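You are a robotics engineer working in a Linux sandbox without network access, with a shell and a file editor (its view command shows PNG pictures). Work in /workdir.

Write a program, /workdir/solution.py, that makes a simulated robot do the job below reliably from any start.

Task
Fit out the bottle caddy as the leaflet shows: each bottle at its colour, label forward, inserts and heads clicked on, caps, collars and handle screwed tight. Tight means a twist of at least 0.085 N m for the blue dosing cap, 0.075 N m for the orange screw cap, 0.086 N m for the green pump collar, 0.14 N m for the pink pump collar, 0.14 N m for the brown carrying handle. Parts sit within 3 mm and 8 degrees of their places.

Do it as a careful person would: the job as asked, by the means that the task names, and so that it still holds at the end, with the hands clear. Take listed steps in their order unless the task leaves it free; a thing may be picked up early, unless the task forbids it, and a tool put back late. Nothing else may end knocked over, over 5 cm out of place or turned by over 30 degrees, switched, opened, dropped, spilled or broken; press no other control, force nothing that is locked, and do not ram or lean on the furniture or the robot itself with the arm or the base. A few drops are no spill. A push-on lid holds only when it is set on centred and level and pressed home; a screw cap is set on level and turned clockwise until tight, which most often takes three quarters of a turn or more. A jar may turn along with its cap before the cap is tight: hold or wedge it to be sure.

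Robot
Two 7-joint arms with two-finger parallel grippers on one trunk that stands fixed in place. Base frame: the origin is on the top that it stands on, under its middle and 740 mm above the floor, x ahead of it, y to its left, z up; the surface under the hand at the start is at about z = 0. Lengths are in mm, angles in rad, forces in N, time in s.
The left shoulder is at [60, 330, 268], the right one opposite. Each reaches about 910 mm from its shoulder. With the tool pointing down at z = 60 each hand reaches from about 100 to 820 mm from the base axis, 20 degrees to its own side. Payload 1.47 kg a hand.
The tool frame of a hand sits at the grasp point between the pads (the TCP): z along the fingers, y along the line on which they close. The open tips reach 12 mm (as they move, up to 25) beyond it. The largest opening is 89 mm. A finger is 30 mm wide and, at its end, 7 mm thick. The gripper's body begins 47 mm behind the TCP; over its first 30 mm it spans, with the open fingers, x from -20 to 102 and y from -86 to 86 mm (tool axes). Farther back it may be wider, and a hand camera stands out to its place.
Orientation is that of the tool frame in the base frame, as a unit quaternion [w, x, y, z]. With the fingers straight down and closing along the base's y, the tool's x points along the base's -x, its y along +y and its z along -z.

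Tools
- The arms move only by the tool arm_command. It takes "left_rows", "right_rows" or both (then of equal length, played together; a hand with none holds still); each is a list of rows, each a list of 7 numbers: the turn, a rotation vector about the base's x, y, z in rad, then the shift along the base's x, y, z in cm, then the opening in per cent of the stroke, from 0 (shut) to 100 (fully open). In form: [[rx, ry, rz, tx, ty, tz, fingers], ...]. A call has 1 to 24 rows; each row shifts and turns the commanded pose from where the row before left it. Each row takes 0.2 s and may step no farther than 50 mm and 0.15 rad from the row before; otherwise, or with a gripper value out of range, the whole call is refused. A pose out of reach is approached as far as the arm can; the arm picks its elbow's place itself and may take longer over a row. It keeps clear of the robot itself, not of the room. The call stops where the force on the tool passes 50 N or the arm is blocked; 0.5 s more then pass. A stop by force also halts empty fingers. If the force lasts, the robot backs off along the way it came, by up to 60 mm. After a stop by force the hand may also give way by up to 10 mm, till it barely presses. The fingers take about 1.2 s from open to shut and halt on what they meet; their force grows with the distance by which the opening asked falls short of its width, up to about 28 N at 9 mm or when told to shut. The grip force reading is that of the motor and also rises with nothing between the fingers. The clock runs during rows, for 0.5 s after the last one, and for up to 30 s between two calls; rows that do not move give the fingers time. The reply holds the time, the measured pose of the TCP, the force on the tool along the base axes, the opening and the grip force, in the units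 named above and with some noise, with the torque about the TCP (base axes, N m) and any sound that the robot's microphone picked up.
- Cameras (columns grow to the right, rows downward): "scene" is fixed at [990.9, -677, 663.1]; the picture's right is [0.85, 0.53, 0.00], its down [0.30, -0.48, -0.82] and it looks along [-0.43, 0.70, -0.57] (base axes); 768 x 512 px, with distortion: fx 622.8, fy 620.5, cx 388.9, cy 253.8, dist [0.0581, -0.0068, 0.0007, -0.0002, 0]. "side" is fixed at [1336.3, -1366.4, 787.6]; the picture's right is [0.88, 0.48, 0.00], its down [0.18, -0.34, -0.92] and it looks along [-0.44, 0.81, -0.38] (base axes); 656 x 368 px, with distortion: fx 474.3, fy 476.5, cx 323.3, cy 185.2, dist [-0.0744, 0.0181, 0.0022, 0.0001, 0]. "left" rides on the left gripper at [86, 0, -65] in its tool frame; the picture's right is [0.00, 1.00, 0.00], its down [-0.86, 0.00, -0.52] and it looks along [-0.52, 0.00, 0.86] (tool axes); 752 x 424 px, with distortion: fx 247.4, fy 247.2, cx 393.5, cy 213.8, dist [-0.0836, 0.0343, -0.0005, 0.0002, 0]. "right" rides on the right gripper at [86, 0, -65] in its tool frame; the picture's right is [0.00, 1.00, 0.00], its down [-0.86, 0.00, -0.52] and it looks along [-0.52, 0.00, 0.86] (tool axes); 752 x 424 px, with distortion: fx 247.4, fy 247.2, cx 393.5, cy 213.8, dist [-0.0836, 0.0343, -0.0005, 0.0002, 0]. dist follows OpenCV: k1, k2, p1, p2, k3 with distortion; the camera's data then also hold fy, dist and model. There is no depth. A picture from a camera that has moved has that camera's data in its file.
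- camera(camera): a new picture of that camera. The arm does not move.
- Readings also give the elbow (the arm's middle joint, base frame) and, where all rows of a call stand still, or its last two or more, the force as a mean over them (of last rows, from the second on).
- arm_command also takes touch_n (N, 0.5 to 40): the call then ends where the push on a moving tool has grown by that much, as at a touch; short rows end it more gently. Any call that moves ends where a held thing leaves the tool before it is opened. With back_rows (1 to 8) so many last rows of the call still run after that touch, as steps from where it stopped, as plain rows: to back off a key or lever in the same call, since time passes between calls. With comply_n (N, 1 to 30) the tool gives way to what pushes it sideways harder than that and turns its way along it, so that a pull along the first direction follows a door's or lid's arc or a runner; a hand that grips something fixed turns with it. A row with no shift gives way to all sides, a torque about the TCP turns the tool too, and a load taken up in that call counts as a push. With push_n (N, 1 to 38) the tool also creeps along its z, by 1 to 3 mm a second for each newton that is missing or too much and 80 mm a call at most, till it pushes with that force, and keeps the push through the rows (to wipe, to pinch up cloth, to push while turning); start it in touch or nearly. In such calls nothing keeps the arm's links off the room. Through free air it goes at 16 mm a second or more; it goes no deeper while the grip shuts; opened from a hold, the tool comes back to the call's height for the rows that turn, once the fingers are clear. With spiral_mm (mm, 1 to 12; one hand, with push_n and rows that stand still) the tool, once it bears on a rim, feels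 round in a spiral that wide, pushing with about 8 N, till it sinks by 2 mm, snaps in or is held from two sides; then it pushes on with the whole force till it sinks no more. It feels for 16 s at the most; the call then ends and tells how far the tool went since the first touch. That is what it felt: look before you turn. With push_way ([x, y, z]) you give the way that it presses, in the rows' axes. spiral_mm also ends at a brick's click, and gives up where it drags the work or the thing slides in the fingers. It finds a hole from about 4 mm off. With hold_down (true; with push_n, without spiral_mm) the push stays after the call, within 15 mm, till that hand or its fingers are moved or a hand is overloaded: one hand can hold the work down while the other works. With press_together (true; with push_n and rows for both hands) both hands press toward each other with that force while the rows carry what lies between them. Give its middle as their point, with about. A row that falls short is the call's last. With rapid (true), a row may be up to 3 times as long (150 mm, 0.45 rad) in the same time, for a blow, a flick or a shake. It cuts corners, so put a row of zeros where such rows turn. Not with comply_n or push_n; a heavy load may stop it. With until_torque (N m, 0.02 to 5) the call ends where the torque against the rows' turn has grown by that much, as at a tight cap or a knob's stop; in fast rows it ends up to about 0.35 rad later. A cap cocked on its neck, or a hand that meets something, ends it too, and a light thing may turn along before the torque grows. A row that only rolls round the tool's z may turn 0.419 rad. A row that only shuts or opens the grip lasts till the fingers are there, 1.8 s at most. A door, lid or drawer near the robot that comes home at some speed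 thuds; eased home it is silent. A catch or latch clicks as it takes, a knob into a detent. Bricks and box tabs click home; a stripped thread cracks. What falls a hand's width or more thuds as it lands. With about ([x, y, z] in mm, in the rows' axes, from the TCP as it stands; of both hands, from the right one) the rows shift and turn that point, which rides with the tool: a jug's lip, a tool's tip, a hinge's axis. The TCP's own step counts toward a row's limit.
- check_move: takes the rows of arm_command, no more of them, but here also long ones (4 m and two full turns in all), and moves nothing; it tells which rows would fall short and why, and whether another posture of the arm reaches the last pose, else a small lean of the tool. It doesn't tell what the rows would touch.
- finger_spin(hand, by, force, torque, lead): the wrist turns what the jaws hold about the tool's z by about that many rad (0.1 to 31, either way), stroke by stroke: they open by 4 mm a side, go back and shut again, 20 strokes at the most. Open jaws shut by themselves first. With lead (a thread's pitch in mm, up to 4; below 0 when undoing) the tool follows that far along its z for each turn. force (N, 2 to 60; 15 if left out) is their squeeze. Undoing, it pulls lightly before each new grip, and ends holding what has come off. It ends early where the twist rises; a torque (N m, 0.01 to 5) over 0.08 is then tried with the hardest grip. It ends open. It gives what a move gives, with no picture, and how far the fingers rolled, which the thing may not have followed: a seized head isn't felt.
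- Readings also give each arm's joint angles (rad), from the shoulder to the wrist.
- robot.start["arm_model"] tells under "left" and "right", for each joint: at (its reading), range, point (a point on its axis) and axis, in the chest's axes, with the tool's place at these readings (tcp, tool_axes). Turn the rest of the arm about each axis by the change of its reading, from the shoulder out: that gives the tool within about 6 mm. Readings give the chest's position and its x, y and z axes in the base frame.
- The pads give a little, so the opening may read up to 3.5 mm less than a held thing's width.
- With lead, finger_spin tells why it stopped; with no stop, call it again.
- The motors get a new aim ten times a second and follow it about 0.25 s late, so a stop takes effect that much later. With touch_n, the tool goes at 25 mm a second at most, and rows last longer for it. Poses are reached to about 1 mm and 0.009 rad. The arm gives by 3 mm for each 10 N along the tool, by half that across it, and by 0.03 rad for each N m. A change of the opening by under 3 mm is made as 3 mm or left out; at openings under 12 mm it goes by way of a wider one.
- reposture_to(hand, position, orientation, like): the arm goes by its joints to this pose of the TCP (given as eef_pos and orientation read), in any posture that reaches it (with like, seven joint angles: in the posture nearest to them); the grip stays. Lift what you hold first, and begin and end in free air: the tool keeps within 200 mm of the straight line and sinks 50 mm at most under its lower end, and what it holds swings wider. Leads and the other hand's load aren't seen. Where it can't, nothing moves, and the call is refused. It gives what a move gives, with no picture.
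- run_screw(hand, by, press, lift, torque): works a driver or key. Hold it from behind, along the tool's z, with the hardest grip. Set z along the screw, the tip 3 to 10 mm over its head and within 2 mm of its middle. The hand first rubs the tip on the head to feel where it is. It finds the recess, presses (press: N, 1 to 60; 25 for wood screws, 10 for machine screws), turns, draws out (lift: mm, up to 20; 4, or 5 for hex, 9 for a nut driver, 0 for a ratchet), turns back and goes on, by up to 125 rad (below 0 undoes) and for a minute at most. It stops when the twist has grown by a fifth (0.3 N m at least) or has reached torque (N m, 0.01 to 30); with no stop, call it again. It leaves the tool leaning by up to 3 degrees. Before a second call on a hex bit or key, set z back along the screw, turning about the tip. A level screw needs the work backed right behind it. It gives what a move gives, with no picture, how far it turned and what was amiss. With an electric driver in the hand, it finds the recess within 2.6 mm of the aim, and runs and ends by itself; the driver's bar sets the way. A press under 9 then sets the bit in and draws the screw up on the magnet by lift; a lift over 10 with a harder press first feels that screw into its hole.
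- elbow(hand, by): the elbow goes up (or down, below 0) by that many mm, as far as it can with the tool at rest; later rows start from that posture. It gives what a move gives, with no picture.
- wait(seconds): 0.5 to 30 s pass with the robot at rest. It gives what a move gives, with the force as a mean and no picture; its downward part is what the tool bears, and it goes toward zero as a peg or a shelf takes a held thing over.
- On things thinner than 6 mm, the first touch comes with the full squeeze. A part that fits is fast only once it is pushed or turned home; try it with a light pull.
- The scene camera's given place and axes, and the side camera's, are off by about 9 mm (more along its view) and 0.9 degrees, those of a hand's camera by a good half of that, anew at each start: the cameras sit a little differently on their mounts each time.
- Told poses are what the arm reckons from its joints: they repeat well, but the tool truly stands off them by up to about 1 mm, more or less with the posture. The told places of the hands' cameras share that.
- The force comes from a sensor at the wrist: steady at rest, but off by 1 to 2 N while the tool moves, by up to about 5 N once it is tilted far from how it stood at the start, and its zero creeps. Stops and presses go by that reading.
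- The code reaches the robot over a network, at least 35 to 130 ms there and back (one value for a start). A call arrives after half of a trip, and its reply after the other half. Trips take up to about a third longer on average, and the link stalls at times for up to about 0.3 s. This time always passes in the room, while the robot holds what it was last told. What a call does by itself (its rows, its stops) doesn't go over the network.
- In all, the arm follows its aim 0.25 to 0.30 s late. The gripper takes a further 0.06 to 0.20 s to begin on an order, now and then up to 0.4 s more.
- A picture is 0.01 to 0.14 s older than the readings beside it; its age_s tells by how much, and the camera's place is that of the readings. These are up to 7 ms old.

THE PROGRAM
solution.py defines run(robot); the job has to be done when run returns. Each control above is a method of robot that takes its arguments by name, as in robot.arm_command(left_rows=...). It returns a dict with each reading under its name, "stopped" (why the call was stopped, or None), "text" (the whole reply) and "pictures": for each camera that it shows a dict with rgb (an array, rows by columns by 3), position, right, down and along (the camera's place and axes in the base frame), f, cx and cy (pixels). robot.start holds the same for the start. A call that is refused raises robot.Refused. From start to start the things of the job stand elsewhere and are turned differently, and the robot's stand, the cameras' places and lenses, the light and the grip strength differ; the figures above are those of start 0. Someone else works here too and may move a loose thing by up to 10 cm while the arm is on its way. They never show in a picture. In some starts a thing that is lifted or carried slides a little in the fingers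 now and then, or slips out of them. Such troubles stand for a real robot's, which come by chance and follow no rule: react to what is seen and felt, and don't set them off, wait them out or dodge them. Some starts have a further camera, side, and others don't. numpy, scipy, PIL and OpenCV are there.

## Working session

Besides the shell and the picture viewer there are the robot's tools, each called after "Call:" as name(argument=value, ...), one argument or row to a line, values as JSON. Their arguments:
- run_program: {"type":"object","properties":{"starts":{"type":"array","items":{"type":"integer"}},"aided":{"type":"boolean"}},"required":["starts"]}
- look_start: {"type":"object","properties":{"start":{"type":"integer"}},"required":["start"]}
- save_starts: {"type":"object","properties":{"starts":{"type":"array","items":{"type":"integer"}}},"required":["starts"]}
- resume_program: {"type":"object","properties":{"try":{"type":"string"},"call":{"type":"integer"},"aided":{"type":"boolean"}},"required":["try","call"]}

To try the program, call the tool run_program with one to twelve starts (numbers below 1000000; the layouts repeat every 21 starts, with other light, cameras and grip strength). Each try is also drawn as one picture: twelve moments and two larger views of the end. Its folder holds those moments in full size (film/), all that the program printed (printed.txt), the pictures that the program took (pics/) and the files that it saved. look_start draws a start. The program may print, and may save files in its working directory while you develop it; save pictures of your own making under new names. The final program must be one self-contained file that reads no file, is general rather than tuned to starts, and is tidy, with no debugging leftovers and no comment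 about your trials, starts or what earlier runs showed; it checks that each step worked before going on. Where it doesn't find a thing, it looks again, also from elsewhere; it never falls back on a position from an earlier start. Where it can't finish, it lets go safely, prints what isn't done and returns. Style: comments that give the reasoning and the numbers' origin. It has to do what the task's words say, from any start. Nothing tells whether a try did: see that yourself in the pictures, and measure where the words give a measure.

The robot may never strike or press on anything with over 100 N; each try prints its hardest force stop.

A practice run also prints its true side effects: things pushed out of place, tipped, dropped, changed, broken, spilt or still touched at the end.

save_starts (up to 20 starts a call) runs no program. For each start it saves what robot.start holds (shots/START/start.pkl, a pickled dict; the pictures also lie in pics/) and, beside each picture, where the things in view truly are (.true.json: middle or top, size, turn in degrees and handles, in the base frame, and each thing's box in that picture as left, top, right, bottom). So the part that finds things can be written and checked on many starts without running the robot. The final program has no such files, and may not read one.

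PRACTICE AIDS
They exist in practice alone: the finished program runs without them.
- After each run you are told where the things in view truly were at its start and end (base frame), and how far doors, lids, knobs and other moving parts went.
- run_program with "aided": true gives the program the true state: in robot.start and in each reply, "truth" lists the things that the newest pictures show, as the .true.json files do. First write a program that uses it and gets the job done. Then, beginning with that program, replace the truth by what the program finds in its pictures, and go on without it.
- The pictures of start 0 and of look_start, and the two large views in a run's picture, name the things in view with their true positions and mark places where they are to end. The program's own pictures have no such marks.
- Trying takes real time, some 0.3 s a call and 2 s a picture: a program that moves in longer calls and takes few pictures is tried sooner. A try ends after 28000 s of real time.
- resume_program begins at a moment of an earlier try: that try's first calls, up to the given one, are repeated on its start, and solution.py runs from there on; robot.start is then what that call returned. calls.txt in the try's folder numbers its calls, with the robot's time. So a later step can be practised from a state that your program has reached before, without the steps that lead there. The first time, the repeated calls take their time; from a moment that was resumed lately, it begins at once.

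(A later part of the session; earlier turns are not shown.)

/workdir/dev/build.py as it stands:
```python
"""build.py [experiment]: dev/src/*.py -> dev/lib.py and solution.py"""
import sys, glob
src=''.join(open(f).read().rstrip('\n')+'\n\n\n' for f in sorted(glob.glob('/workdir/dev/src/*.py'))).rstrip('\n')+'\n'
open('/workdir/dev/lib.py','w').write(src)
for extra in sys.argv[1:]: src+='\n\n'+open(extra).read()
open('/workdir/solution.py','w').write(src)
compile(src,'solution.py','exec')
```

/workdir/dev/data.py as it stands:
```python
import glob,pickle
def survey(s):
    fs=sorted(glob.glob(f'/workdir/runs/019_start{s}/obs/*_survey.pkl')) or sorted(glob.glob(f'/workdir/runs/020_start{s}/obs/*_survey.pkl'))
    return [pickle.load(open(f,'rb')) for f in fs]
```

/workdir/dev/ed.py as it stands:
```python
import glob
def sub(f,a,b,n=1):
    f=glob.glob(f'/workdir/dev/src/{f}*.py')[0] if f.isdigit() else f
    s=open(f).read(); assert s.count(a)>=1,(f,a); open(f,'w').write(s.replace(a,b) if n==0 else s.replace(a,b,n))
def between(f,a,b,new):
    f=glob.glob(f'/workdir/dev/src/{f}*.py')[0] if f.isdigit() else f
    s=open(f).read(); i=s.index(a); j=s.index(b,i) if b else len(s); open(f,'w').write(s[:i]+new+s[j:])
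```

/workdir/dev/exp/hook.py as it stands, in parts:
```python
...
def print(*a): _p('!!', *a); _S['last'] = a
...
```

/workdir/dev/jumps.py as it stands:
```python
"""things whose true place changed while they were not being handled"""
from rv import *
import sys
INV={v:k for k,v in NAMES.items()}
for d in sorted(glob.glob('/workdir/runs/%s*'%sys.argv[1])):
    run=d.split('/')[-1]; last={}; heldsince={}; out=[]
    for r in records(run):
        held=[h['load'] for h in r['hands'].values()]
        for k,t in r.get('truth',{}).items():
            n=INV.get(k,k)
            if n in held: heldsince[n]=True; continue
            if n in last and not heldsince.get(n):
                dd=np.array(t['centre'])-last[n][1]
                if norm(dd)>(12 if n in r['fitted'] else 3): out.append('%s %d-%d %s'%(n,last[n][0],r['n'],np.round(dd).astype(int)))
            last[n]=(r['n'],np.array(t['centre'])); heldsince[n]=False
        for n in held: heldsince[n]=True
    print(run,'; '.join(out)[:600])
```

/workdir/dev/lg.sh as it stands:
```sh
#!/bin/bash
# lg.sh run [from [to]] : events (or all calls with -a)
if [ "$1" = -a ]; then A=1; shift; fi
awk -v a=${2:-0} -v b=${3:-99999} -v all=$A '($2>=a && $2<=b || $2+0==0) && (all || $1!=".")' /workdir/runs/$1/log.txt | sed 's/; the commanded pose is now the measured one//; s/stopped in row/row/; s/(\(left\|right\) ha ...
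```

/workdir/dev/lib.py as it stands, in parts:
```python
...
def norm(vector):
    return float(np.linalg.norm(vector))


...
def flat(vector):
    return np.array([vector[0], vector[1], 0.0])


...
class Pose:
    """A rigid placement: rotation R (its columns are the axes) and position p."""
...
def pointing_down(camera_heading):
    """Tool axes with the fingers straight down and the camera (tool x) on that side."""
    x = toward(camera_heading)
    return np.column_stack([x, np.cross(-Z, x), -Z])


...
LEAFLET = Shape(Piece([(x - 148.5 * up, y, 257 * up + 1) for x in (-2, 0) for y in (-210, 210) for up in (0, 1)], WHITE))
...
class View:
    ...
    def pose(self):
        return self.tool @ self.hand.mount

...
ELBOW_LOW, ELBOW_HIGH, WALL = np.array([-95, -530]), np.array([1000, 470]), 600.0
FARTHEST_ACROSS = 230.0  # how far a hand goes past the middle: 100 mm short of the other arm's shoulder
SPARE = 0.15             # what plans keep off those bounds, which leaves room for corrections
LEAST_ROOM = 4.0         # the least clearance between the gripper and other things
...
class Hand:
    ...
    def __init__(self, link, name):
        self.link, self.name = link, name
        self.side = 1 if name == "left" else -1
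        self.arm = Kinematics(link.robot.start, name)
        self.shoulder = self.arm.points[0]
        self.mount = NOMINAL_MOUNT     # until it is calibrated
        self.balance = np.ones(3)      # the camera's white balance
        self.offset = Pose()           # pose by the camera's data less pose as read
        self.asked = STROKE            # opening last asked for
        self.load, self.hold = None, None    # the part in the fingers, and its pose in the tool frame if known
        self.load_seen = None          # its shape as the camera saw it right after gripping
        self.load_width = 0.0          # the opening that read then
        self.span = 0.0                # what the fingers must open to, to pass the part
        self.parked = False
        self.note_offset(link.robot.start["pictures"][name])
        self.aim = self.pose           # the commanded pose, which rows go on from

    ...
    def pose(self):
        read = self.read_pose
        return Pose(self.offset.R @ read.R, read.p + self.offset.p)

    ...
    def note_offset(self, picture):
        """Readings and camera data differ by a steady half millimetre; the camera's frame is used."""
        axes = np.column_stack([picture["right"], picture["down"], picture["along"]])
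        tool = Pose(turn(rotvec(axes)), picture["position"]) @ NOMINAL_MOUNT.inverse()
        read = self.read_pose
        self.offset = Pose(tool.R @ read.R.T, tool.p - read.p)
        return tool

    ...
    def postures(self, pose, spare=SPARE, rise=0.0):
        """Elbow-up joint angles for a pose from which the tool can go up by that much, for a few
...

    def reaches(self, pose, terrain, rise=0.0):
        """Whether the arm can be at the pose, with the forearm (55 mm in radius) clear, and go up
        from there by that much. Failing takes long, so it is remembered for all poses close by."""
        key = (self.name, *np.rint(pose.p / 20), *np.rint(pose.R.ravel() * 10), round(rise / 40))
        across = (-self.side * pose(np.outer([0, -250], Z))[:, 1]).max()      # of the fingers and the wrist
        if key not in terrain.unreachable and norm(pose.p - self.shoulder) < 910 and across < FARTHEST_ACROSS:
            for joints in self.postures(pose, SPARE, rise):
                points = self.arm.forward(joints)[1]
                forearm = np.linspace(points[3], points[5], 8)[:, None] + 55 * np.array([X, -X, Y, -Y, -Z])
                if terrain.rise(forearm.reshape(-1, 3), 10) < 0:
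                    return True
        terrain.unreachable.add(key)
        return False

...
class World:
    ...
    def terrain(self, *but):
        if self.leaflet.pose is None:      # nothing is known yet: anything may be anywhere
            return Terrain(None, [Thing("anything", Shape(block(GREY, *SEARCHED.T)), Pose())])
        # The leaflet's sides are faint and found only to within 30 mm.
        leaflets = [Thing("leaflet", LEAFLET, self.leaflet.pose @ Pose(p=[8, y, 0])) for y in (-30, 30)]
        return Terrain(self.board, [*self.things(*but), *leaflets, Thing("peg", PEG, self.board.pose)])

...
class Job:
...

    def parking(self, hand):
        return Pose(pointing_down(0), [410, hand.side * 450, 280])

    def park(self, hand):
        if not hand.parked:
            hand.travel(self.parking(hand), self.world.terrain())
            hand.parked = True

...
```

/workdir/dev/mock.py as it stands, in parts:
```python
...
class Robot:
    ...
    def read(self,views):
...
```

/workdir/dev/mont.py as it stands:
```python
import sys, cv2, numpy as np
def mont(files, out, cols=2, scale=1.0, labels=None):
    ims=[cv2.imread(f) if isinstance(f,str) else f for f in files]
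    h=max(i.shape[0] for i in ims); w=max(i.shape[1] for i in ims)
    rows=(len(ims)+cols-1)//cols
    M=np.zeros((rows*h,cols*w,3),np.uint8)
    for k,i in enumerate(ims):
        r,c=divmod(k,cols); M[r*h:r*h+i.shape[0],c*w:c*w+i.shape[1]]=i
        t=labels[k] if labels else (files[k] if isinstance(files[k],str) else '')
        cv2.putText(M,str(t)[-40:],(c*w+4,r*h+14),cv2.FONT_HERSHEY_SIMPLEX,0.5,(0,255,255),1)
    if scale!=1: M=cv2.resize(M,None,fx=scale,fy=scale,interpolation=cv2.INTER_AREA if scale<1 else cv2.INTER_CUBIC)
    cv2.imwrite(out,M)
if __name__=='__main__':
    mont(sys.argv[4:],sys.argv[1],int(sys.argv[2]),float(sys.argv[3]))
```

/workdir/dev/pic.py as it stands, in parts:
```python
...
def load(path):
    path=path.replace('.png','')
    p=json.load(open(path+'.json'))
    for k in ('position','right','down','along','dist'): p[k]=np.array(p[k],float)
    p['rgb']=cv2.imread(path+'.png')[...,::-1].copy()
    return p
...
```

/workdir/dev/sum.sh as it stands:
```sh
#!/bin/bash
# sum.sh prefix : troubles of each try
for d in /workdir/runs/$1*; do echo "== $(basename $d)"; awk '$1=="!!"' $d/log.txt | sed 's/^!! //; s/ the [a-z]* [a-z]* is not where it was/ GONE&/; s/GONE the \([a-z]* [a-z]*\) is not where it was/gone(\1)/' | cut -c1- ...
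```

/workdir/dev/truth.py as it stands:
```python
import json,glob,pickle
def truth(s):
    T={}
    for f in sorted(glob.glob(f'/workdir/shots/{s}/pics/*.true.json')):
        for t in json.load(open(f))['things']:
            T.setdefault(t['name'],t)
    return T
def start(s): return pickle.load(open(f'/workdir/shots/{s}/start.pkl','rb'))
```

```bash
cd /workdir; grep -n "best_plan blue bottle\|!!" runs/030_start3/log.txt | cut -c1-140 | head -8; a=$(awk '$1=="##" && $4=="blue" && $5=="bottle"{print $2}' runs/030_start3/log.txt); W=120 bash dev/lg.sh -a 030_start3 $((a+14)) $((a+42)) | grep -v "camera\|arm 1 \|^<"; cd dev; cat > a_.py <<'EOF'
from off import *
for n in [*range(18),19,20]:
    P=pickle.load(open(f'/workdir/dev/cache/w{n}.pkl','rb'))[0]; T=truth(n); k=[k for k in T if 'leaf' in k or 'sheet' in k or 'instr' in k]
    L=P['leaflet']; m=L(LEAFLET.middle)
    print(n,(m-T[k[0]]['centre']).round(0) if k else list(T), end=' ')
EOF
python a_.py | cut -c1-900
```

```text
293:<  229 326s best_plan blue bottle None
295:<  229 326s best_plan blue bottle left lean 15>15 width 45 open 59 cpu 73
350:<  273 399s best_plan blue bottle right lean 42>48 width 45 open 59 cpu 78
400:<  314 451s best_plan blue bottle right lean 0>0 width 44 open 58 cpu 80
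850:!! 657 918s green pump: the pink pump is not where it was
1477:!! 1153 1610s green head: the green head did not click
1533:!! 1197 1666s green head: the right arm fell short of its aim
1611:!! 1257 1740s green head: the green bottle is not seen in its place
> 229 326s free_up blue bottle
> 229 326s shift blue bottle
> 229 326s shift blue bottle
. 230 337s r arm 21 [410.3 -449.1 280.6] F [-0.1 0.3 -0.5] Tz0.020 o54.3 j1 0.26 j7 -0.14 
> 230 337s pick blue bottle
. 231 343s l arm 24 [289.4 -261.0 213.5] F [0.0 0.2 -0.1] Tz0.000 o59.9 j1 1.32 j7 -0.99 
. 232 344s l arm 2 [267.9 -292.2 205.3] F [0.0 0.0 0.0] Tz0.000 o59.9 j1 1.33 j7 -1.03 
. 235 346s l arm 4 [312.3 -235.8 126.7] F [0.5 0.2 0.0] Tz0.000 o59.9 j1 1.28 j7 -1.15 
. 238 348s l arm 4 [251.4 -312.6 144.6] F [0.6 0.3 0.3] Tz0.000 o59.9 j1 1.24 j7 -1.18 
. 242 354s l arm 6 {'touch_n': 6} [251.1 -308.9 58.9] F [0.0 0.3 -0.1] Tz0.010 o59.9 j1 1.24 j7 -1.27 
. 243 356s l arm 2 {'touch_n': 6} [246.6 -314.9 34.9] F [-0.1 0.4 -0.2] Tz0.010 o59.9 j1 1.24 j7 -1.27 
> 248 359s set_down left
. 249 361s l arm 5 [247.5 -314.1 133.1] F [-0.1 0.1 -0.4] Tz0.010 o44.3 j1 1.23 j7 -1.20 
. 250 363s l arm 9 [439.5 -288.1 65.2] F [-0.2 -0.2 -0.5] Tz-0.020 o44.3 j1 1.27 j7 -0.25 
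. 255 370s l arm 15 {'touch_n': 2} [440.7 -287.1 43.0] F [0.2 0.2 0.4] Tz-0.030 o44.3 j1 1.25 j7 -0.26 row 15 : TOUCH; t
0 ['wooden bottle caddy', 'blue bottle', 'green bottle', 'orange bottle', 'pink bottle', 'thin spray pump', 'thick foam pump', 'pale blue pour spout', 'blue dosing cap', 'pale orange dropper plug', 'orange screw cap', 'green pump collar', 'green spray head', 'pink pump collar', 'pink foam head', 'brown carrying handle'] 1 ['wooden bottle caddy', 'blue bottle', 'green bottle', 'orange bottle', 'pink bottle', 'thin spray pump', 'thick foam pump', 'pale blue pour spout', 'blue dosing cap', 'pale orange dropper plug', 'orange screw cap', 'green pump collar', 'green spray head', 'pink pump collar', 'pink foam head', 'brown carrying handle'] 2 ['wooden bottle caddy', 'blue bottle', 'green bottle', 'orange bottle', 'pink bottle', 'thin spray pump', 'thick foam pump', 'pale blue pour spout', 'blue dosing cap', 'pale orange dropper plug', 'orange screw cap', 'green pump collar', 'green spray head
```

```bash
cd /workdir/dev; python - <<'EOF'
from ed import *
between('30','FARTHEST_ACROSS = ','SPARE = 0.15','''PARKING = np.array([410, 450, 280])     # where the left hand waits, beyond the board's end; the right one opposite
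''')
between('30','        across = (-self.side','            for joints in self.postures(pose, SPARE','''        if key not in terrain.unreachable and norm(pose.p - self.shoulder) < 910 and self.spares_other_arm(pose):
''')
sub('30','    def reaches(','''    def spares_other_arm(self, pose):
        """Whether fingers and wrist (250 mm up the tool) keep off the other shoulder and the waiting hand."""
        return all(norm(flat(point - other * [1, -1, 1])) > gap for point in (pose.p, pose(-250 * Z))
                   for other, gap in ((self.shoulder, 140), (self.parking.p, 170)))

    def reaches(''')
sub('30','''        self.parked = False
        self.note_offset(link''','''        self.parking, self.parked = Pose(pointing_down(0), PARKING * [1, self.side, 1]), False
        self.note_offset(link''')
between('60','    def parking(','    def park(','')
sub('60','self.parking(hand)','hand.parking',0)
EOF
python build.py; (python mock.py 3 19 2>&1 | tail -8 | cut -c1-300) & (python mock.py 10 13 2>&1 | tail -8| cut -c1-300); wait
```

```text
3 t1618 cpu44 17 270 1253 j1 0.21 j7 2.75  blue bottle t90 l tool15>15 w44 room14; blue bottle t90 r tool35>55 w44 room20; blue insert t39 r tool15>42 w30 room20; pink pump t83 l tool27>56 w34 room10; brown handle t90 l tool0>0 w16 room14; brown handle t90 l tool35>55 w16 room20
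19 t1553 cpu40 23 256 1210 j1 0.21 j7 2.81  blue bottle t91 r tool15>15 w44 room20; blue bottle t91 r tool42>49 w44 room20; pink pump t84 l tool27>57 w34 room18; brown handle t91 l tool0>0 w22 room14; brown handle t91 l tool35>56 w16 room20
10 t1581 cpu38 23 260 1231 j1 0.22 j7 2.76  blue bottle t91 r tool30>30 w44 room20; blue bottle t91 r tool55>36 w44 room20; blue insert t41 r tool15>50 w29 room20; pink pump t84 l tool35>49 w34 room20; brown handle t85 r tool35>50 w16 room13
13 t1680 cpu50 23 280 1314 j1 0.17 j7 2.74  orange bottle t90 r tool0>0 w44 room20; orange bottle t90 r tool35>55 w44 room20; blue insert t25 r tool15>28 w29 room20; pink pump t91 l tool0>0 w28 room20; pink pump t91 r tool55>36 w34 room20; brown handle t91 l tool15>15 w34 room20; brown handle t91 l 
```

```bash
cd /workdir/dev; python build.py exp/hook.py; cat > hooktest2.py <<'EOF'
import ast; ast.parse(open('/workdir/solution.py').read())
import importlib.util,os
os.chdir('/tmp'); s=importlib.util.spec_from_file_location('s','/workdir/solution.py'); m=importlib.util.module_from_spec(s); s.loader.exec_module(m); print('ok')
EOF
python hooktest2.py; python -m pyflakes lib.py 2>&1 | head
```

```text
ok
python3.13: No module named pyflakes
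```

Call:
run_program(
  starts=[10,14,15,16,17,19,20,24,33,34],
  aided=true,
)

```text
start 10: the program ran to its end; ended at 1939 s after 1299 calls; force stops 0; side effects: none; picture: runs/033_start10/film.png
truly, at the start (base frame, mm): wooden bottle caddy middle [423.0, -71.0, 33.0], turned 91.0 degrees; blue bottle middle [252.0, -343.0, 22.0], turned -93.0 degrees; green bottle middle [470.0, -289.0, 58.0], turned 151.0 degrees; orange bottle middle [518.0, -375.0, 58.0], turned 74.0 degrees; pink bottle middle [368.0, -273.0, 58.0], turned -22.0 degrees; thin spray pump middle [395.0, 143.0, 71.0], turned 91.0 degrees; thick foam pump middle [460.0, 398.0, 13.0], turned -126.0 degrees; pale blue pour spout middle [656.0, -73.0, 15.0], turned 110.0 degrees; blue dosing cap middle [602.0, -311.0, 24.0], turned -155.0 degrees; pale orange dropper plug middle [536.0, -201.0, 17.0], turned 145.0 degrees; orange screw cap middle [568.0, -101.0, 22.0], turned -170.0 degrees; green pump collar middle [559.0, 151.0, 17.0], turned 85.0 degrees; green spray head middle [640.0, 281.0, 17.0], turned 76.0 degrees; pink pump collar middle [534.0, 84.0, 17.0], turned 159.0 degrees; pink foam head middle [476.0, 255.0, 17.0], turned -136.0 degrees; brown carrying handle middle [602.0, 5.0, 20.0], turned 55.0 degrees
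truly, at the end (base frame, mm): wooden bottle caddy middle [424.0, -71.0, 33.0], turned 91.0 degrees; blue bottle middle [426.0, -191.0, 66.0], turned 92.0 degrees; green bottle middle [425.0, -121.0, 66.0], turned 91.0 degrees; orange bottle middle [423.0, -21.0, 66.0], turned 93.0 degrees; pink bottle middle [423.0, 49.0, 66.0], turned 91.0 degrees; thin spray pump middle [425.0, -121.0, 83.0], turned 72.0 degrees; thick foam pump middle [423.0, 49.0, 83.0], turned -17.0 degrees; pale blue pour spout middle [426.0, -191.0, 119.0], turned -161.0 degrees; blue dosing cap middle [426.0, -191.0, 119.0], turned -134.0 degrees; pale orange dropper plug middle [423.0, -21.0, 117.0], turned 175.0 degrees; orange screw cap middle [423.0, -21.0, 117.0], turned -139.0 degrees; green pump collar middle [425.0, -121.0, 112.0], turned 86.0 degrees; green spray head middle [426.0, -121.0, 139.0], turned 93.0 degrees; pink pump collar middle [423.0, 49.0, 112.0], turned 140.0 degrees; pink foam head middle [429.0, 49.0, 140.0], turned 90.0 degrees; brown carrying handle middle [424.0, -71.0, 122.0], turned 145.0 degrees
('The caddy is fitted out.',) cpu 141 286MB

start 14: the program ran to its end; ended at 2011 s after 1354 calls; force stops 0; side effects: none; picture: runs/033_start14/film.png
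truly, at the start (base frame, mm): wooden bottle caddy middle [425.0, -70.0, 33.0], turned 90.0 degrees; blue bottle middle [340.0, -408.0, 58.0], turned -81.0 degrees; green bottle middle [510.0, -266.0, 58.0], turned 148.0 degrees; orange bottle middle [476.0, -370.0, 58.0], turned -42.0 degrees; pink bottle middle [400.0, -285.0, 58.0], turned 90.0 degrees; thin spray pump middle [400.0, 145.0, 71.0], turned 90.0 degrees; thick foam pump middle [498.0, 244.0, 20.0], turned 6.0 degrees; pale blue pour spout middle [659.0, -195.0, 15.0], turned -100.0 degrees; blue dosing cap middle [590.0, -357.0, 24.0], turned 90.0 degrees; pale orange dropper plug middle [535.0, -152.0, 17.0], turned -114.0 degrees; orange screw cap middle [590.0, -212.0, 22.0], turned 90.0 degrees; green pump collar middle [658.0, 159.0, 14.0], turned -69.0 degrees; green spray head middle [611.0, 235.0, 17.0], turned 178.0 degrees; pink pump collar middle [479.0, 131.0, 17.0], turned 51.0 degrees; pink foam head middle [505.0, 323.0, 17.0], turned 5.0 degrees; brown carrying handle middle [529.0, 2.0, 22.0], turned 126.0 degrees
truly, at the end (base frame, mm): wooden bottle caddy middle [425.0, -69.0, 33.0], turned 90.0 degrees; blue bottle middle [424.0, -189.0, 66.0], turned 90.0 degrees; green bottle middle [425.0, -119.0, 66.0], turned 92.0 degrees; orange bottle middle [426.0, -19.0, 66.0], turned 90.0 degrees; pink bottle middle [427.0, 51.0, 66.0], turned 90.0 degrees; thin spray pump middle [424.0, -119.0, 83.0], turned 51.0 degrees; thick foam pump middle [427.0, 51.0, 83.0], turned -7.0 degrees; pale blue pour spout middle [424.0, -189.0, 119.0], turned -39.0 degrees; blue dosing cap middle [424.0, -189.0, 119.0], turned 119.0 degrees; pale orange dropper plug middle [426.0, -19.0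, 117.0], turned -86.0 degrees; orange screw cap middle [426.0, -19.0, 117.0], turned 128.0 degrees; green pump collar middle [425.0, -119.0, 112.0], turned -22.0 degrees; green spray head middle [426.0, -119.0, 139.0], turned 88.0 degrees; pink pump collar middle [427.0, 51.0, 112.0], turned -17.0 degrees; pink foam head middle [433.0, 51.0, 139.0], turned 90.0 degrees; brown carrying handle middle [425.0, -69.0, 122.0], turned 132.0 degrees
('The caddy is fitted out.',) cpu 153 298MB

start 15: the program ran to its end; ended at 1956 s after 1436 calls; force stops 0; side effects: none; picture: runs/033_start15/film.png
truly, at the start (base frame, mm): wooden bottle caddy middle [438.0, 13.0, 33.0], turned 79.0 degrees; blue bottle middle [332.0, -414.0, 22.0], turned -25.0 degrees; green bottle middle [500.0, -185.0, 58.0], turned 90.0 degrees; orange bottle middle [458.0, -340.0, 58.0], turned -1.0 degrees; pink bottle middle [400.0, -185.0, 58.0], turned 90.0 degrees; thin spray pump middle [400.0, 245.0, 71.0], turned 90.0 degrees; thick foam pump middle [430.0, 316.0, 26.0], turned -46.0 degrees; pale blue pour spout middle [658.0, -1.0, 15.0], turned 110.0 degrees; blue dosing cap middle [609.0, -313.0, 24.0], turned -19.0 degrees; pale orange dropper plug middle [564.0, 72.0, 17.0], turned 90.0 degrees; orange screw cap middle [551.0, -112.0, 22.0], turned 12.0 degrees; green pump collar middle [637.0, 250.0, 17.0], turned 167.0 degrees; green spray head middle [537.0, 341.0, 17.0], turned 85.0 degrees; pink pump collar middle [511.0, 262.0, 17.0], turned -110.0 degrees; pink foam head middle [485.0, 327.0, 17.0], turned 8.0 degrees; brown carrying handle middle [639.0, 93.0, 19.0], turned 5.0 degrees
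truly, at the end (base frame, mm): wooden bottle caddy middle [438.0, 14.0, 33.0], turned 79.0 degrees; blue bottle middle [415.0, -104.0, 66.0], turned 81.0 degrees; green bottle middle [428.0, -36.0, 66.0], turned 80.0 degrees; orange bottle middle [447.0, 63.0, 66.0], turned 80.0 degrees; pink bottle middle [461.0, 132.0, 66.0], turned 83.0 degrees; thin spray pump middle [428.0, -35.0, 84.0], turned 89.0 degrees; thick foam pump middle [461.0, 132.0, 83.0], turned 91.0 degrees; pale blue pour spout middle [415.0, -104.0, 119.0], turned -138.0 degrees; blue dosing cap middle [415.0, -104.0, 119.0], turned 13.0 degrees; pale orange dropper plug middle [447.0, 63.0, 117.0], turned 80.0 degrees; orange screw cap middle [447.0, 63.0, 117.0], turned 43.0 degrees; green pump collar middle [428.0, -36.0, 112.0], turned -179.0 degrees; green spray head middle [429.0, -36.0, 139.0], turned 80.0 degrees; pink pump collar middle [461.0, 132.0, 112.0], turned -128.0 degrees; pink foam head middle [467.0, 131.0, 140.0], turned 81.0 degrees; brown carrying handle middle [438.0, 14.0, 122.0], turned -152.0 degrees
('The caddy is fitted out.',) cpu 153 312MB

start 16: the program ran to its end; ended at 1211 s after 785 calls; force stops 0; side effects: none; picture: runs/033_start16/film.png
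truly, at the start (base frame, mm): wooden bottle caddy middle [423.0, -62.0, 33.0], turned 92.0 degrees; blue bottle middle [358.0, -412.0, 58.0], turned -51.0 degrees; green bottle middle [504.0, -275.0, 58.0], turned 92.0 degrees; orange bottle middle [469.0, -351.0, 58.0], turned -171.0 degrees; pink bottle middle [404.0, -278.0, 58.0], turned 92.0 degrees; thin spray pump middle [392.0, 152.0, 71.0], turned 92.0 degrees; thick foam pump middle [448.0, 220.0, 20.0], turned -173.0 degrees; pale blue pour spout middle [646.0, -118.0, 19.0], turned 135.0 degrees; blue dosing cap middle [577.0, -355.0, 24.0], turned 85.0 degrees; pale orange dropper plug middle [577.0, -86.0, 17.0], turned 16.0 degrees; orange screw cap middle [536.0, -149.0, 22.0], turned -97.0 degrees; green pump collar middle [624.0, 111.0, 17.0], turned -154.0 degrees; green spray head middle [593.0, 293.0, 17.0], turned 24.0 degrees; pink pump collar middle [497.0, 155.0, 17.0], turned 92.0 degrees; pink foam head middle [500.0, 259.0, 17.0], turned -131.0 degrees; brown carrying handle middle [552.0, 12.0, 22.0], turned 52.0 degrees
truly, at the end (base frame, mm): wooden bottle caddy middle [423.0, -61.0, 33.0], turned 91.0 degrees; blue bottle middle [425.0, -181.0, 66.0], turned 93.0 degrees; green bottle middle [504.0, -275.0, 58.0], turned 92.0 degrees; orange bottle middle [469.0, -351.0, 58.0], turned -171.0 degrees; pink bottle middle [420.0, 59.0, 66.0], turned 91.0 degrees; thin spray pump middle [392.0, 152.0, 71.0], turned 92.0 degrees; thick foam pump middle [420.0, 59.0, 83.0], turned -26.0 degrees; pale blue pour spout middle [425.0, -181.0, 119.0], turned 137.0 degrees; blue dosing cap middle [425.0, -181.0, 119.0], turned 114.0 degrees; pale orange dropper plug middle [577.0,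 -86.0, 17.0], turned 16.0 degrees; orange screw cap middle [536.0, -149.0, 22.0], turned -97.0 degrees; green pump collar middle [624.0, 111.0, 17.0], turned -154.0 degrees; green spray head middle [594.0, 293.0, 17.0], turned 24.0 degrees; pink pump collar middle [420.0, 59.0, 112.0], turned 60.0 degrees; pink foam head middle [426.0, 59.0, 139.0], turned 90.0 degrees; brown carrying handle middle [423.0, -61.0, 122.0], turned -110.0 degrees
bottle, orange bottle, orange cap, green collar, green pump, green head, orange insert.',) cpu 106 300MB

start 17: the program ran to its end; ended at 1995 s after 1357 calls; force stops 0; side effects: none; picture: runs/033_start17/film.png
truly, at the start (base frame, mm): wooden bottle caddy middle [425.0, 30.0, 33.0], turned 90.0 degrees; blue bottle middle [415.0, -415.0, 22.0], turned -26.0 degrees; green bottle middle [509.0, -160.0, 58.0], turned 4.0 degrees; orange bottle middle [479.0, -271.0, 58.0], turned 148.0 degrees; pink bottle middle [412.0, -167.0, 58.0], turned 0.0 degrees; thin spray pump middle [400.0, 245.0, 71.0], turned 90.0 degrees; thick foam pump middle [633.0, 374.0, 21.0], turned -106.0 degrees; pale blue pour spout middle [661.0, -291.0, 14.0], turned 152.0 degrees; blue dosing cap middle [554.0, -264.0, 24.0], turned -152.0 degrees; pale orange dropper plug middle [500.0, -24.0, 17.0], turned -134.0 degrees; orange screw cap middle [579.0, -23.0, 22.0], turned 137.0 degrees; green pump collar middle [623.0, 237.0, 17.0], turned 150.0 degrees; green spray head middle [595.0, 446.0, 7.0], turned 177.0 degrees; pink pump collar middle [538.0, 263.0, 17.0], turned -60.0 degrees; pink foam head middle [487.0, 352.0, 17.0], turned -62.0 degrees; brown carrying handle middle [631.0, 116.0, 18.0], turned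 -34.0 degrees
truly, at the end (base frame, mm): wooden bottle caddy middle [425.0, 30.0, 33.0], turned 89.0 degrees; blue bottle middle [424.0, -90.0, 66.0], turned 90.0 degrees; green bottle middle [425.0, -20.0, 66.0], turned 90.0 degrees; orange bottle middle [425.0, 80.0, 66.0], turned 90.0 degrees; pink bottle middle [426.0, 150.0, 66.0], turned 90.0 degrees; thin spray pump middle [424.0, -20.0, 84.0], turned 63.0 degrees; thick foam pump middle [426.0, 150.0, 83.0], turned -82.0 degrees; pale blue pour spout middle [424.0, -90.0, 119.0], turned -139.0 degrees; blue dosing cap middle [424.0, -90.0, 119.0], turned -120.0 degrees; pale orange dropper plug middle [425.0, 80.0, 117.0], turned -120.0 degrees; orange screw cap middle [425.0, 80.0, 117.0], turned 150.0 degrees; green pump collar middle [425.0, -20.0, 112.0], turned 162.0 degrees; green spray head middle [426.0, -20.0, 139.0], turned 92.0 degrees; pink pump collar middle [426.0, 150.0, 112.0], turned -88.0 degrees; pink foam head middle [432.0, 150.0, 139.0], turned 90.0 degrees; brown carrying handle middle [425.0, 30.0, 122.0], turned 93.0 degrees
('The caddy is fitted out.',) cpu 144 324MB

start 19: the program ran to its end; ended at 1932 s after 1403 calls; force stops 0; side effects: none; picture: runs/033_start19/film.png
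truly, at the start (base frame, mm): wooden bottle caddy middle [425.0, -70.0, 33.0], turned 90.0 degrees; blue bottle middle [275.0, -433.0, 22.0], turned -92.0 degrees; green bottle middle [464.0, -286.0, 58.0], turned -167.0 degrees; orange bottle middle [506.0, -442.0, 58.0], turned -56.0 degrees; pink bottle middle [355.0, -273.0, 58.0], turned 78.0 degrees; thin spray pump middle [400.0, 145.0, 71.0], turned 90.0 degrees; thick foam pump middle [440.0, 304.0, 20.0], turned 71.0 degrees; pale blue pour spout middle [643.0, -128.0, 19.0], turned -138.0 degrees; blue dosing cap middle [538.0, -341.0, 24.0], turned -17.0 degrees; pale orange dropper plug middle [522.0, -198.0, 17.0], turned 16.0 degrees; orange screw cap middle [588.0, -198.0, 22.0], turned 33.0 degrees; green pump collar middle [572.0, 167.0, 17.0], turned -136.0 degrees; green spray head middle [579.0, 311.0, 17.0], turned 30.0 degrees; pink pump collar middle [481.0, 164.0, 17.0], turned -37.0 degrees; pink foam head middle [508.0, 248.0, 17.0], turned -68.0 degrees; brown carrying handle middle [608.0, 46.0, 18.0], turned 78.0 degrees
truly, at the end (base frame, mm): wooden bottle caddy middle [425.0, -69.0, 33.0], turned 89.0 degrees; blue bottle middle [423.0, -188.0, 66.0], turned 91.0 degrees; green bottle middle [425.0, -118.0, 66.0], turned 90.0 degrees; orange bottle middle [425.0, -19.0, 66.0], turned 88.0 degrees; pink bottle middle [426.0, 52.0, 66.0], turned 89.0 degrees; thin spray pump middle [424.0, -118.0, 84.0], turned 78.0 degrees; thick foam pump middle [426.0, 52.0, 83.0], turned -25.0 degrees; pale blue pour spout middle [423.0, -188.0, 119.0], turned -149.0 degrees; blue dosing cap middle [423.0, -188.0, 119.0], turned 2.0 degrees; pale orange dropper plug middle [425.0, -19.0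, 117.0], turned 39.0 degrees; orange screw cap middle [425.0, -19.0, 117.0], turned 70.0 degrees; green pump collar middle [425.0, -118.0, 112.0], turned -123.0 degrees; green spray head middle [426.0, -118.0, 139.0], turned 93.0 degrees; pink pump collar middle [426.0, 52.0, 112.0], turned -57.0 degrees; pink foam head middle [432.0, 52.0, 139.0], turned 90.0 degrees; brown carrying handle middle [425.0, -69.0, 122.0], turned -163.0 degrees
('The caddy is fitted out.',) cpu 152 313MB

start 20: the program ran to its end; ended at 3040 s after 1829 calls; force stops 0; side effects: none; picture: runs/033_start20/film.png
truly, at the start (base frame, mm): wooden bottle caddy middle [425.0, 30.0, 33.0], turned 90.0 degrees; blue bottle middle [276.0, -315.0, 22.0], turned 137.0 degrees; green bottle middle [468.0, -162.0, 58.0], turned -177.0 degrees; orange bottle middle [448.0, -280.0, 58.0], turned 160.0 degrees; pink bottle middle [384.0, -173.0, 58.0], turned -67.0 degrees; thin spray pump middle [400.0, 245.0, 71.0], turned 90.0 degrees; thick foam pump middle [447.0, 277.0, 22.0], turned 146.0 degrees; pale blue pour spout middle [658.0, 33.0, 15.0], turned 80.0 degrees; blue dosing cap middle [590.0, -221.0, 24.0], turned 161.0 degrees; pale orange dropper plug middle [544.0, -54.0, 17.0], turned -10.0 degrees; orange screw cap middle [590.0, -112.0, 22.0], turned 90.0 degrees; green pump collar middle [603.0, 272.0, 17.0], turned 130.0 degrees; green spray head middle [610.0, 370.0, 17.0], turned -121.0 degrees; pink pump collar middle [532.0, 200.0, 17.0], turned -152.0 degrees; pink foam head middle [558.0, 368.0, 17.0], turned 89.0 degrees; brown carrying handle middle [605.0, 90.0, 18.0], turned 1.0 degrees
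truly, at the end (base frame, mm): wooden bottle caddy middle [424.0, 29.0, 33.0], turned 90.0 degrees; blue bottle middle [387.0, -291.0, 30.0], turned -163.0 degrees; green bottle middle [424.0, -21.0, 66.0], turned 92.0 degrees; orange bottle middle [423.0, 79.0, 66.0], turned 92.0 degrees; pink bottle middle [423.0, 150.0, 66.0], turned 91.0 degrees; thin spray pump middle [424.0, -21.0, 84.0], turned 61.0 degrees; thick foam pump middle [577.0, 194.0, 20.0], turned -147.0 degrees; pale blue pour spout middle [662.0, 33.0, 14.0], turned 82.0 degrees; blue dosing cap middle [590.0, -221.0, 24.0], turned 161.0 degrees; pale orange dropper plug middle [423.0, 79.0, 117.0], turned 7.0 degrees; orange screw cap middle [423.0, 79.0, 117.0], turned 122.0 degrees; green pump collar middle [424.0, -21.0, 112.0], turned 131.0 degrees; green spray head middle [425.0, -21.0, 140.0], turned 93.0 degrees; pink pump collar middle [532.0, 200.0, 17.0], turned -152.0 degrees; pink foam head middle [558.0, 368.0, 17.0], turned 89.0 degrees; brown carrying handle middle [424.0, 29.0, 122.0], turned 110.0 degrees
('Not done: blue bottle, blue cap, pink collar, pink pump, pink head, blue insert.',) cpu 253 308MB

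start 24: the program ran to its end; ended at 2015 s after 1392 calls; force stops 0; side effects: none; picture: runs/033_start24/film.png
truly, at the start (base frame, mm): wooden bottle caddy middle [420.0, 21.0, 33.0], turned 90.0 degrees; blue bottle middle [268.0, -289.0, 22.0], turned -39.0 degrees; green bottle middle [526.0, -208.0, 58.0], turned 26.0 degrees; orange bottle middle [521.0, -303.0, 58.0], turned -95.0 degrees; pink bottle middle [401.0, -210.0, 58.0], turned 135.0 degrees; thin spray pump middle [396.0, 236.0, 71.0], turned 90.0 degrees; thick foam pump middle [392.0, 360.0, 21.0], turned 92.0 degrees; pale blue pour spout middle [651.0, -345.0, 15.0], turned 124.0 degrees; blue dosing cap middle [596.0, -227.0, 24.0], turned -5.0 degrees; pale orange dropper plug middle [529.0, -19.0, 17.0], turned -65.0 degrees; orange screw cap middle [584.0, -122.0, 22.0], turned 90.0 degrees; green pump collar middle [619.0, 230.0, 17.0], turned 127.0 degrees; green spray head middle [554.0, 303.0, 17.0], turned -99.0 degrees; pink pump collar middle [525.0, 229.0, 17.0], turned -59.0 degrees; pink foam head middle [532.0, 377.0, 17.0], turned -88.0 degrees; brown carrying handle middle [606.0, 75.0, 18.0], turned -119.0 degrees
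truly, at the end (base frame, mm): wooden bottle caddy middle [420.0, 22.0, 33.0], turned 90.0 degrees; blue bottle middle [419.0, -98.0, 66.0], turned 91.0 degrees; green bottle middle [420.0, -28.0, 66.0], turned 91.0 degrees; orange bottle middle [420.0, 72.0, 66.0], turned 90.0 degrees; pink bottle middle [420.0, 142.0, 66.0], turned 90.0 degrees; thin spray pump middle [419.0, -28.0, 83.0], turned 12.0 degrees; thick foam pump middle [421.0, 142.0, 83.0], turned -87.0 degrees; pale blue pour spout middle [419.0, -98.0, 119.0], turned -131.0 degrees; blue dosing cap middle [419.0, -98.0, 119.0], turned 28.0 degrees; pale orange dropper plug middle [420.0, 72.0, 117.0], turned -50.0 degrees; orange screw cap middle [420.0, 72.0, 117.0], turned 111.0 degrees; green pump collar middle [420.0, -28.0, 112.0], turned 121.0 degrees; green spray head middle [421.0, -28.0, 139.0], turned 91.0 degrees; pink pump collar middle [420.0, 142.0, 112.0], turned -79.0 degrees; pink foam head middle [427.0, 142.0, 140.0], turned 90.0 degrees; brown carrying handle middle [420.0, 22.0, 122.0], turned -128.0 degrees
('The caddy is fitted out.',) cpu 158 324MB

start 33: the program ran to its end; ended at 2029 s after 1349 calls; force stops 0; side effects: none; picture: runs/033_start33/film.png
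truly, at the start (base frame, mm): wooden bottle caddy middle [421.0, -63.0, 33.0], turned 92.0 degrees; blue bottle middle [490.0, -437.0, 58.0], turned 135.0 degrees; green bottle middle [502.0, -276.0, 58.0], turned 92.0 degrees; orange bottle middle [504.0, -361.0, 58.0], turned 92.0 degrees; pink bottle middle [402.0, -262.0, 58.0], turned 60.0 degrees; thin spray pump middle [390.0, 151.0, 71.0], turned 92.0 degrees; thick foam pump middle [472.0, 225.0, 20.0], turned 87.0 degrees; pale blue pour spout middle [660.0, 4.0, 15.0], turned -105.0 degrees; blue dosing cap middle [594.0, -345.0, 24.0], turned 92.0 degrees; pale orange dropper plug middle [516.0, -35.0, 17.0], turned 11.0 degrees; orange screw cap middle [537.0, -138.0, 22.0], turned -154.0 degrees; green pump collar middle [554.0, 138.0, 17.0], turned 155.0 degrees; green spray head middle [635.0, 283.0, 17.0], turned 54.0 degrees; pink pump collar middle [495.0, 154.0, 17.0], turned 92.0 degrees; pink foam head middle [466.0, 348.0, 12.0], turned -175.0 degrees; brown carrying handle middle [522.0, 15.0, 22.0], turned -156.0 degrees
truly, at the end (base frame, mm): wooden bottle caddy middle [421.0, -65.0, 33.0], turned 92.0 degrees; blue bottle middle [425.0, -185.0, 66.0], turned 92.0 degrees; green bottle middle [422.0, -115.0, 66.0], turned 91.0 degrees; orange bottle middle [419.0, -15.0, 66.0], turned 93.0 degrees; pink bottle middle [417.0, 56.0, 66.0], turned 93.0 degrees; thin spray pump middle [422.0, -115.0, 83.0], turned 12.0 degrees; thick foam pump middle [417.0, 56.0, 83.0], turned -12.0 degrees; pale blue pour spout middle [425.0, -185.0, 119.0], turned -132.0 degrees; blue dosing cap middle [425.0, -185.0, 119.0], turned 113.0 degrees; pale orange dropper plug middle [419.0, -15.0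, 117.0], turned 27.0 degrees; orange screw cap middle [419.0, -15.0, 117.0], turned -124.0 degrees; green pump collar middle [422.0, -115.0, 112.0], turned 168.0 degrees; green spray head middle [423.0, -115.0, 139.0], turned 94.0 degrees; pink pump collar middle [417.0, 56.0, 112.0], turned 24.0 degrees; pink foam head middle [423.0, 56.0, 139.0], turned 92.0 degrees; brown carrying handle middle [421.0, -65.0, 122.0], turned -52.0 degrees
('The caddy is fitted out.',) cpu 143 302MB

start 34: the program ran to its end; ended at 1793 s after 1214 calls; force stops 0; side effects: none; picture: runs/033_start34/film.png
truly, at the start (base frame, mm): wooden bottle caddy middle [425.0, 30.0, 33.0], turned 90.0 degrees; blue bottle middle [405.0, -315.0, 58.0], turned 105.0 degrees; green bottle middle [467.0, -175.0, 58.0], turned -65.0 degrees; orange bottle middle [555.0, -419.0, 22.0], turned -149.0 degrees; pink bottle middle [384.0, -186.0, 58.0], turned -41.0 degrees; thin spray pump middle [400.0, 245.0, 71.0], turned 90.0 degrees; thick foam pump middle [628.0, 387.0, 22.0], turned 116.0 degrees; pale blue pour spout middle [662.0, -58.0, 14.0], turned -44.0 degrees; blue dosing cap middle [600.0, -272.0, 24.0], turned 78.0 degrees; pale orange dropper plug middle [546.0, 66.0, 17.0], turned 83.0 degrees; orange screw cap middle [575.0, -120.0, 22.0], turned -112.0 degrees; green pump collar middle [571.0, 225.0, 17.0], turned 23.0 degrees; green spray head middle [549.0, 390.0, 17.0], turned -107.0 degrees; pink pump collar middle [464.0, 268.0, 17.0], turned 5.0 degrees; pink foam head middle [528.0, 296.0, 17.0], turned -111.0 degrees; brown carrying handle middle [616.0, 105.0, 18.0], turned -76.0 degrees
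truly, at the end (base frame, mm): wooden bottle caddy middle [425.0, 30.0, 33.0], turned 90.0 degrees; blue bottle middle [425.0, -90.0, 66.0], turned 91.0 degrees; green bottle middle [425.0, -21.0, 66.0], turned 91.0 degrees; orange bottle middle [555.0, -419.0, 22.0], turned -149.0 degrees; pink bottle middle [426.0, 150.0, 66.0], turned 90.0 degrees; thin spray pump middle [424.0, -21.0, 83.0], turned 47.0 degrees; thick foam pump middle [426.0, 150.0, 83.0], turned -136.0 degrees; pale blue pour spout middle [425.0, -90.0, 119.0], turned -80.0 degrees; blue dosing cap middle [425.0, -90.0, 119.0], turned 116.0 degrees; pale orange dropper plug middle [546.0, 66.0, 17.0], turned 83.0 degrees; orange screw cap middle [575.0, -120.0, 22.0], turned -112.0 degrees; green pump collar middle [425.0, -21.0, 112.0], turned 16.0 degrees; green spray head middle [426.0, -21.0, 139.0], turned 92.0 degrees; pink pump collar middle [426.0, 150.0, 112.0], turned -23.0 degrees; pink foam head middle [432.0, 149.0, 140.0], turned 89.0 degrees; brown carrying handle middle [425.0, 30.0, 122.0], turned 86.0 degrees
('Not done: orange bottle, orange cap, orange insert.',) cpu 163 286MB
```

```bash
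cd /workdir
W=110 N=16 bash dev/sum.sh 033; python dev/jumps.py 033 | cut -c1-330; ls runs/033_start16/pics | wc -l
```

```text
== 033_start10
1299 1939s The caddy is fitted out.
== 033_start14
532 729s blue cap: gone(blue cap)
1354 2011s The caddy is fitted out.
== 033_start15
1150 1531s green head: gone(green head)
1432 1956s The caddy is fitted out.
== 033_start16
151 243s green bottle: the right arm has no safe posture for a move
154 248s green bottle: the right arm has no safe posture for a move
157 250s green bottle: the right arm has no safe posture for a move
157 250s GIVEUP the green bottle could not be fitted
157 250s orange bottle: the right arm has no safe posture for a move
157 250s orange bottle: the right arm has no safe posture for a move
157 250s orange bottle: the right arm has no safe posture for a move
157 250s GIVEUP the orange bottle could not be fitted
160 254s pink bottle: the right arm has no safe posture for a move
785 1211s Not done: green bottle, orange bottle, orange cap, green collar, green pump, green head, orange inse
== 033_start17
1357 1995s The caddy is fitted out.
== 033_start19
1080 1428s green head: the green head is not home
1136 1496s green head: the green head is not home
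1403 1932s The caddy is fitted out.
== 033_start20
314 485s blue bottle: gone(blue bottle)
381 591s blue bottle: the blue bottle was not found
453 725s blue bottle: the blue bottle was not found
453 725s GIVEUP the blue bottle could not be fitted
876 1409s pink pump: the pink pump does not enter its seat
1173 1914s pink pump: the pink pump does not enter its seat
1455 2386s pink pump: the pink pump does not enter its seat
1455 2386s GIVEUP the pink pump could not be fitted
1829 3040s Not done: blue bottle, blue cap, pink collar, pink pump, pink head, blue insert.
== 033_start24
699 963s green pump: gone(pink pump)
1392 2015s The caddy is fitted out.
== 033_start33
748 1078s pink collar: gone(pink collar)
971 1433s green head: the green head did not click
1349 2029s The caddy is fitted out.
== 033_start34
244 359s orange bottle: the orange bottle was not found
313 452s orange bottle: the orange bottle was not found
379 558s orange bottle: the orange bottle was not found
379 558s GIVEUP the orange bottle could not be fitted
1214 1793s Not done: orange bottle, orange cap, orange insert.
033_start10 green head 1099-1124 [ 0  0 -5]
033_start14 blue cap 526-529 [-40 -11   0]
033_start15 green head 1139-1142 [ 19 -85   0]; green head 1233-1257 [ 0  0 -5]
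033_start16 
033_start17 green head 1155-1178 [ 0  0 -4]
033_start19 green head 1051-1074 [ 0  0 -4]
033_start20 pink pump 94-97 [ 4 -2  0]; blue bottle 1690-1696 [-24 -39   0]
033_start24 pink pump 91-94 [-2 16  0]; pink head 1029-1034 [-62   0   0]
033_start33 pink collar 702-705 [-32 -27   0]; green head 1029-1051 [ 0  0 -5]
033_start34 
320
```

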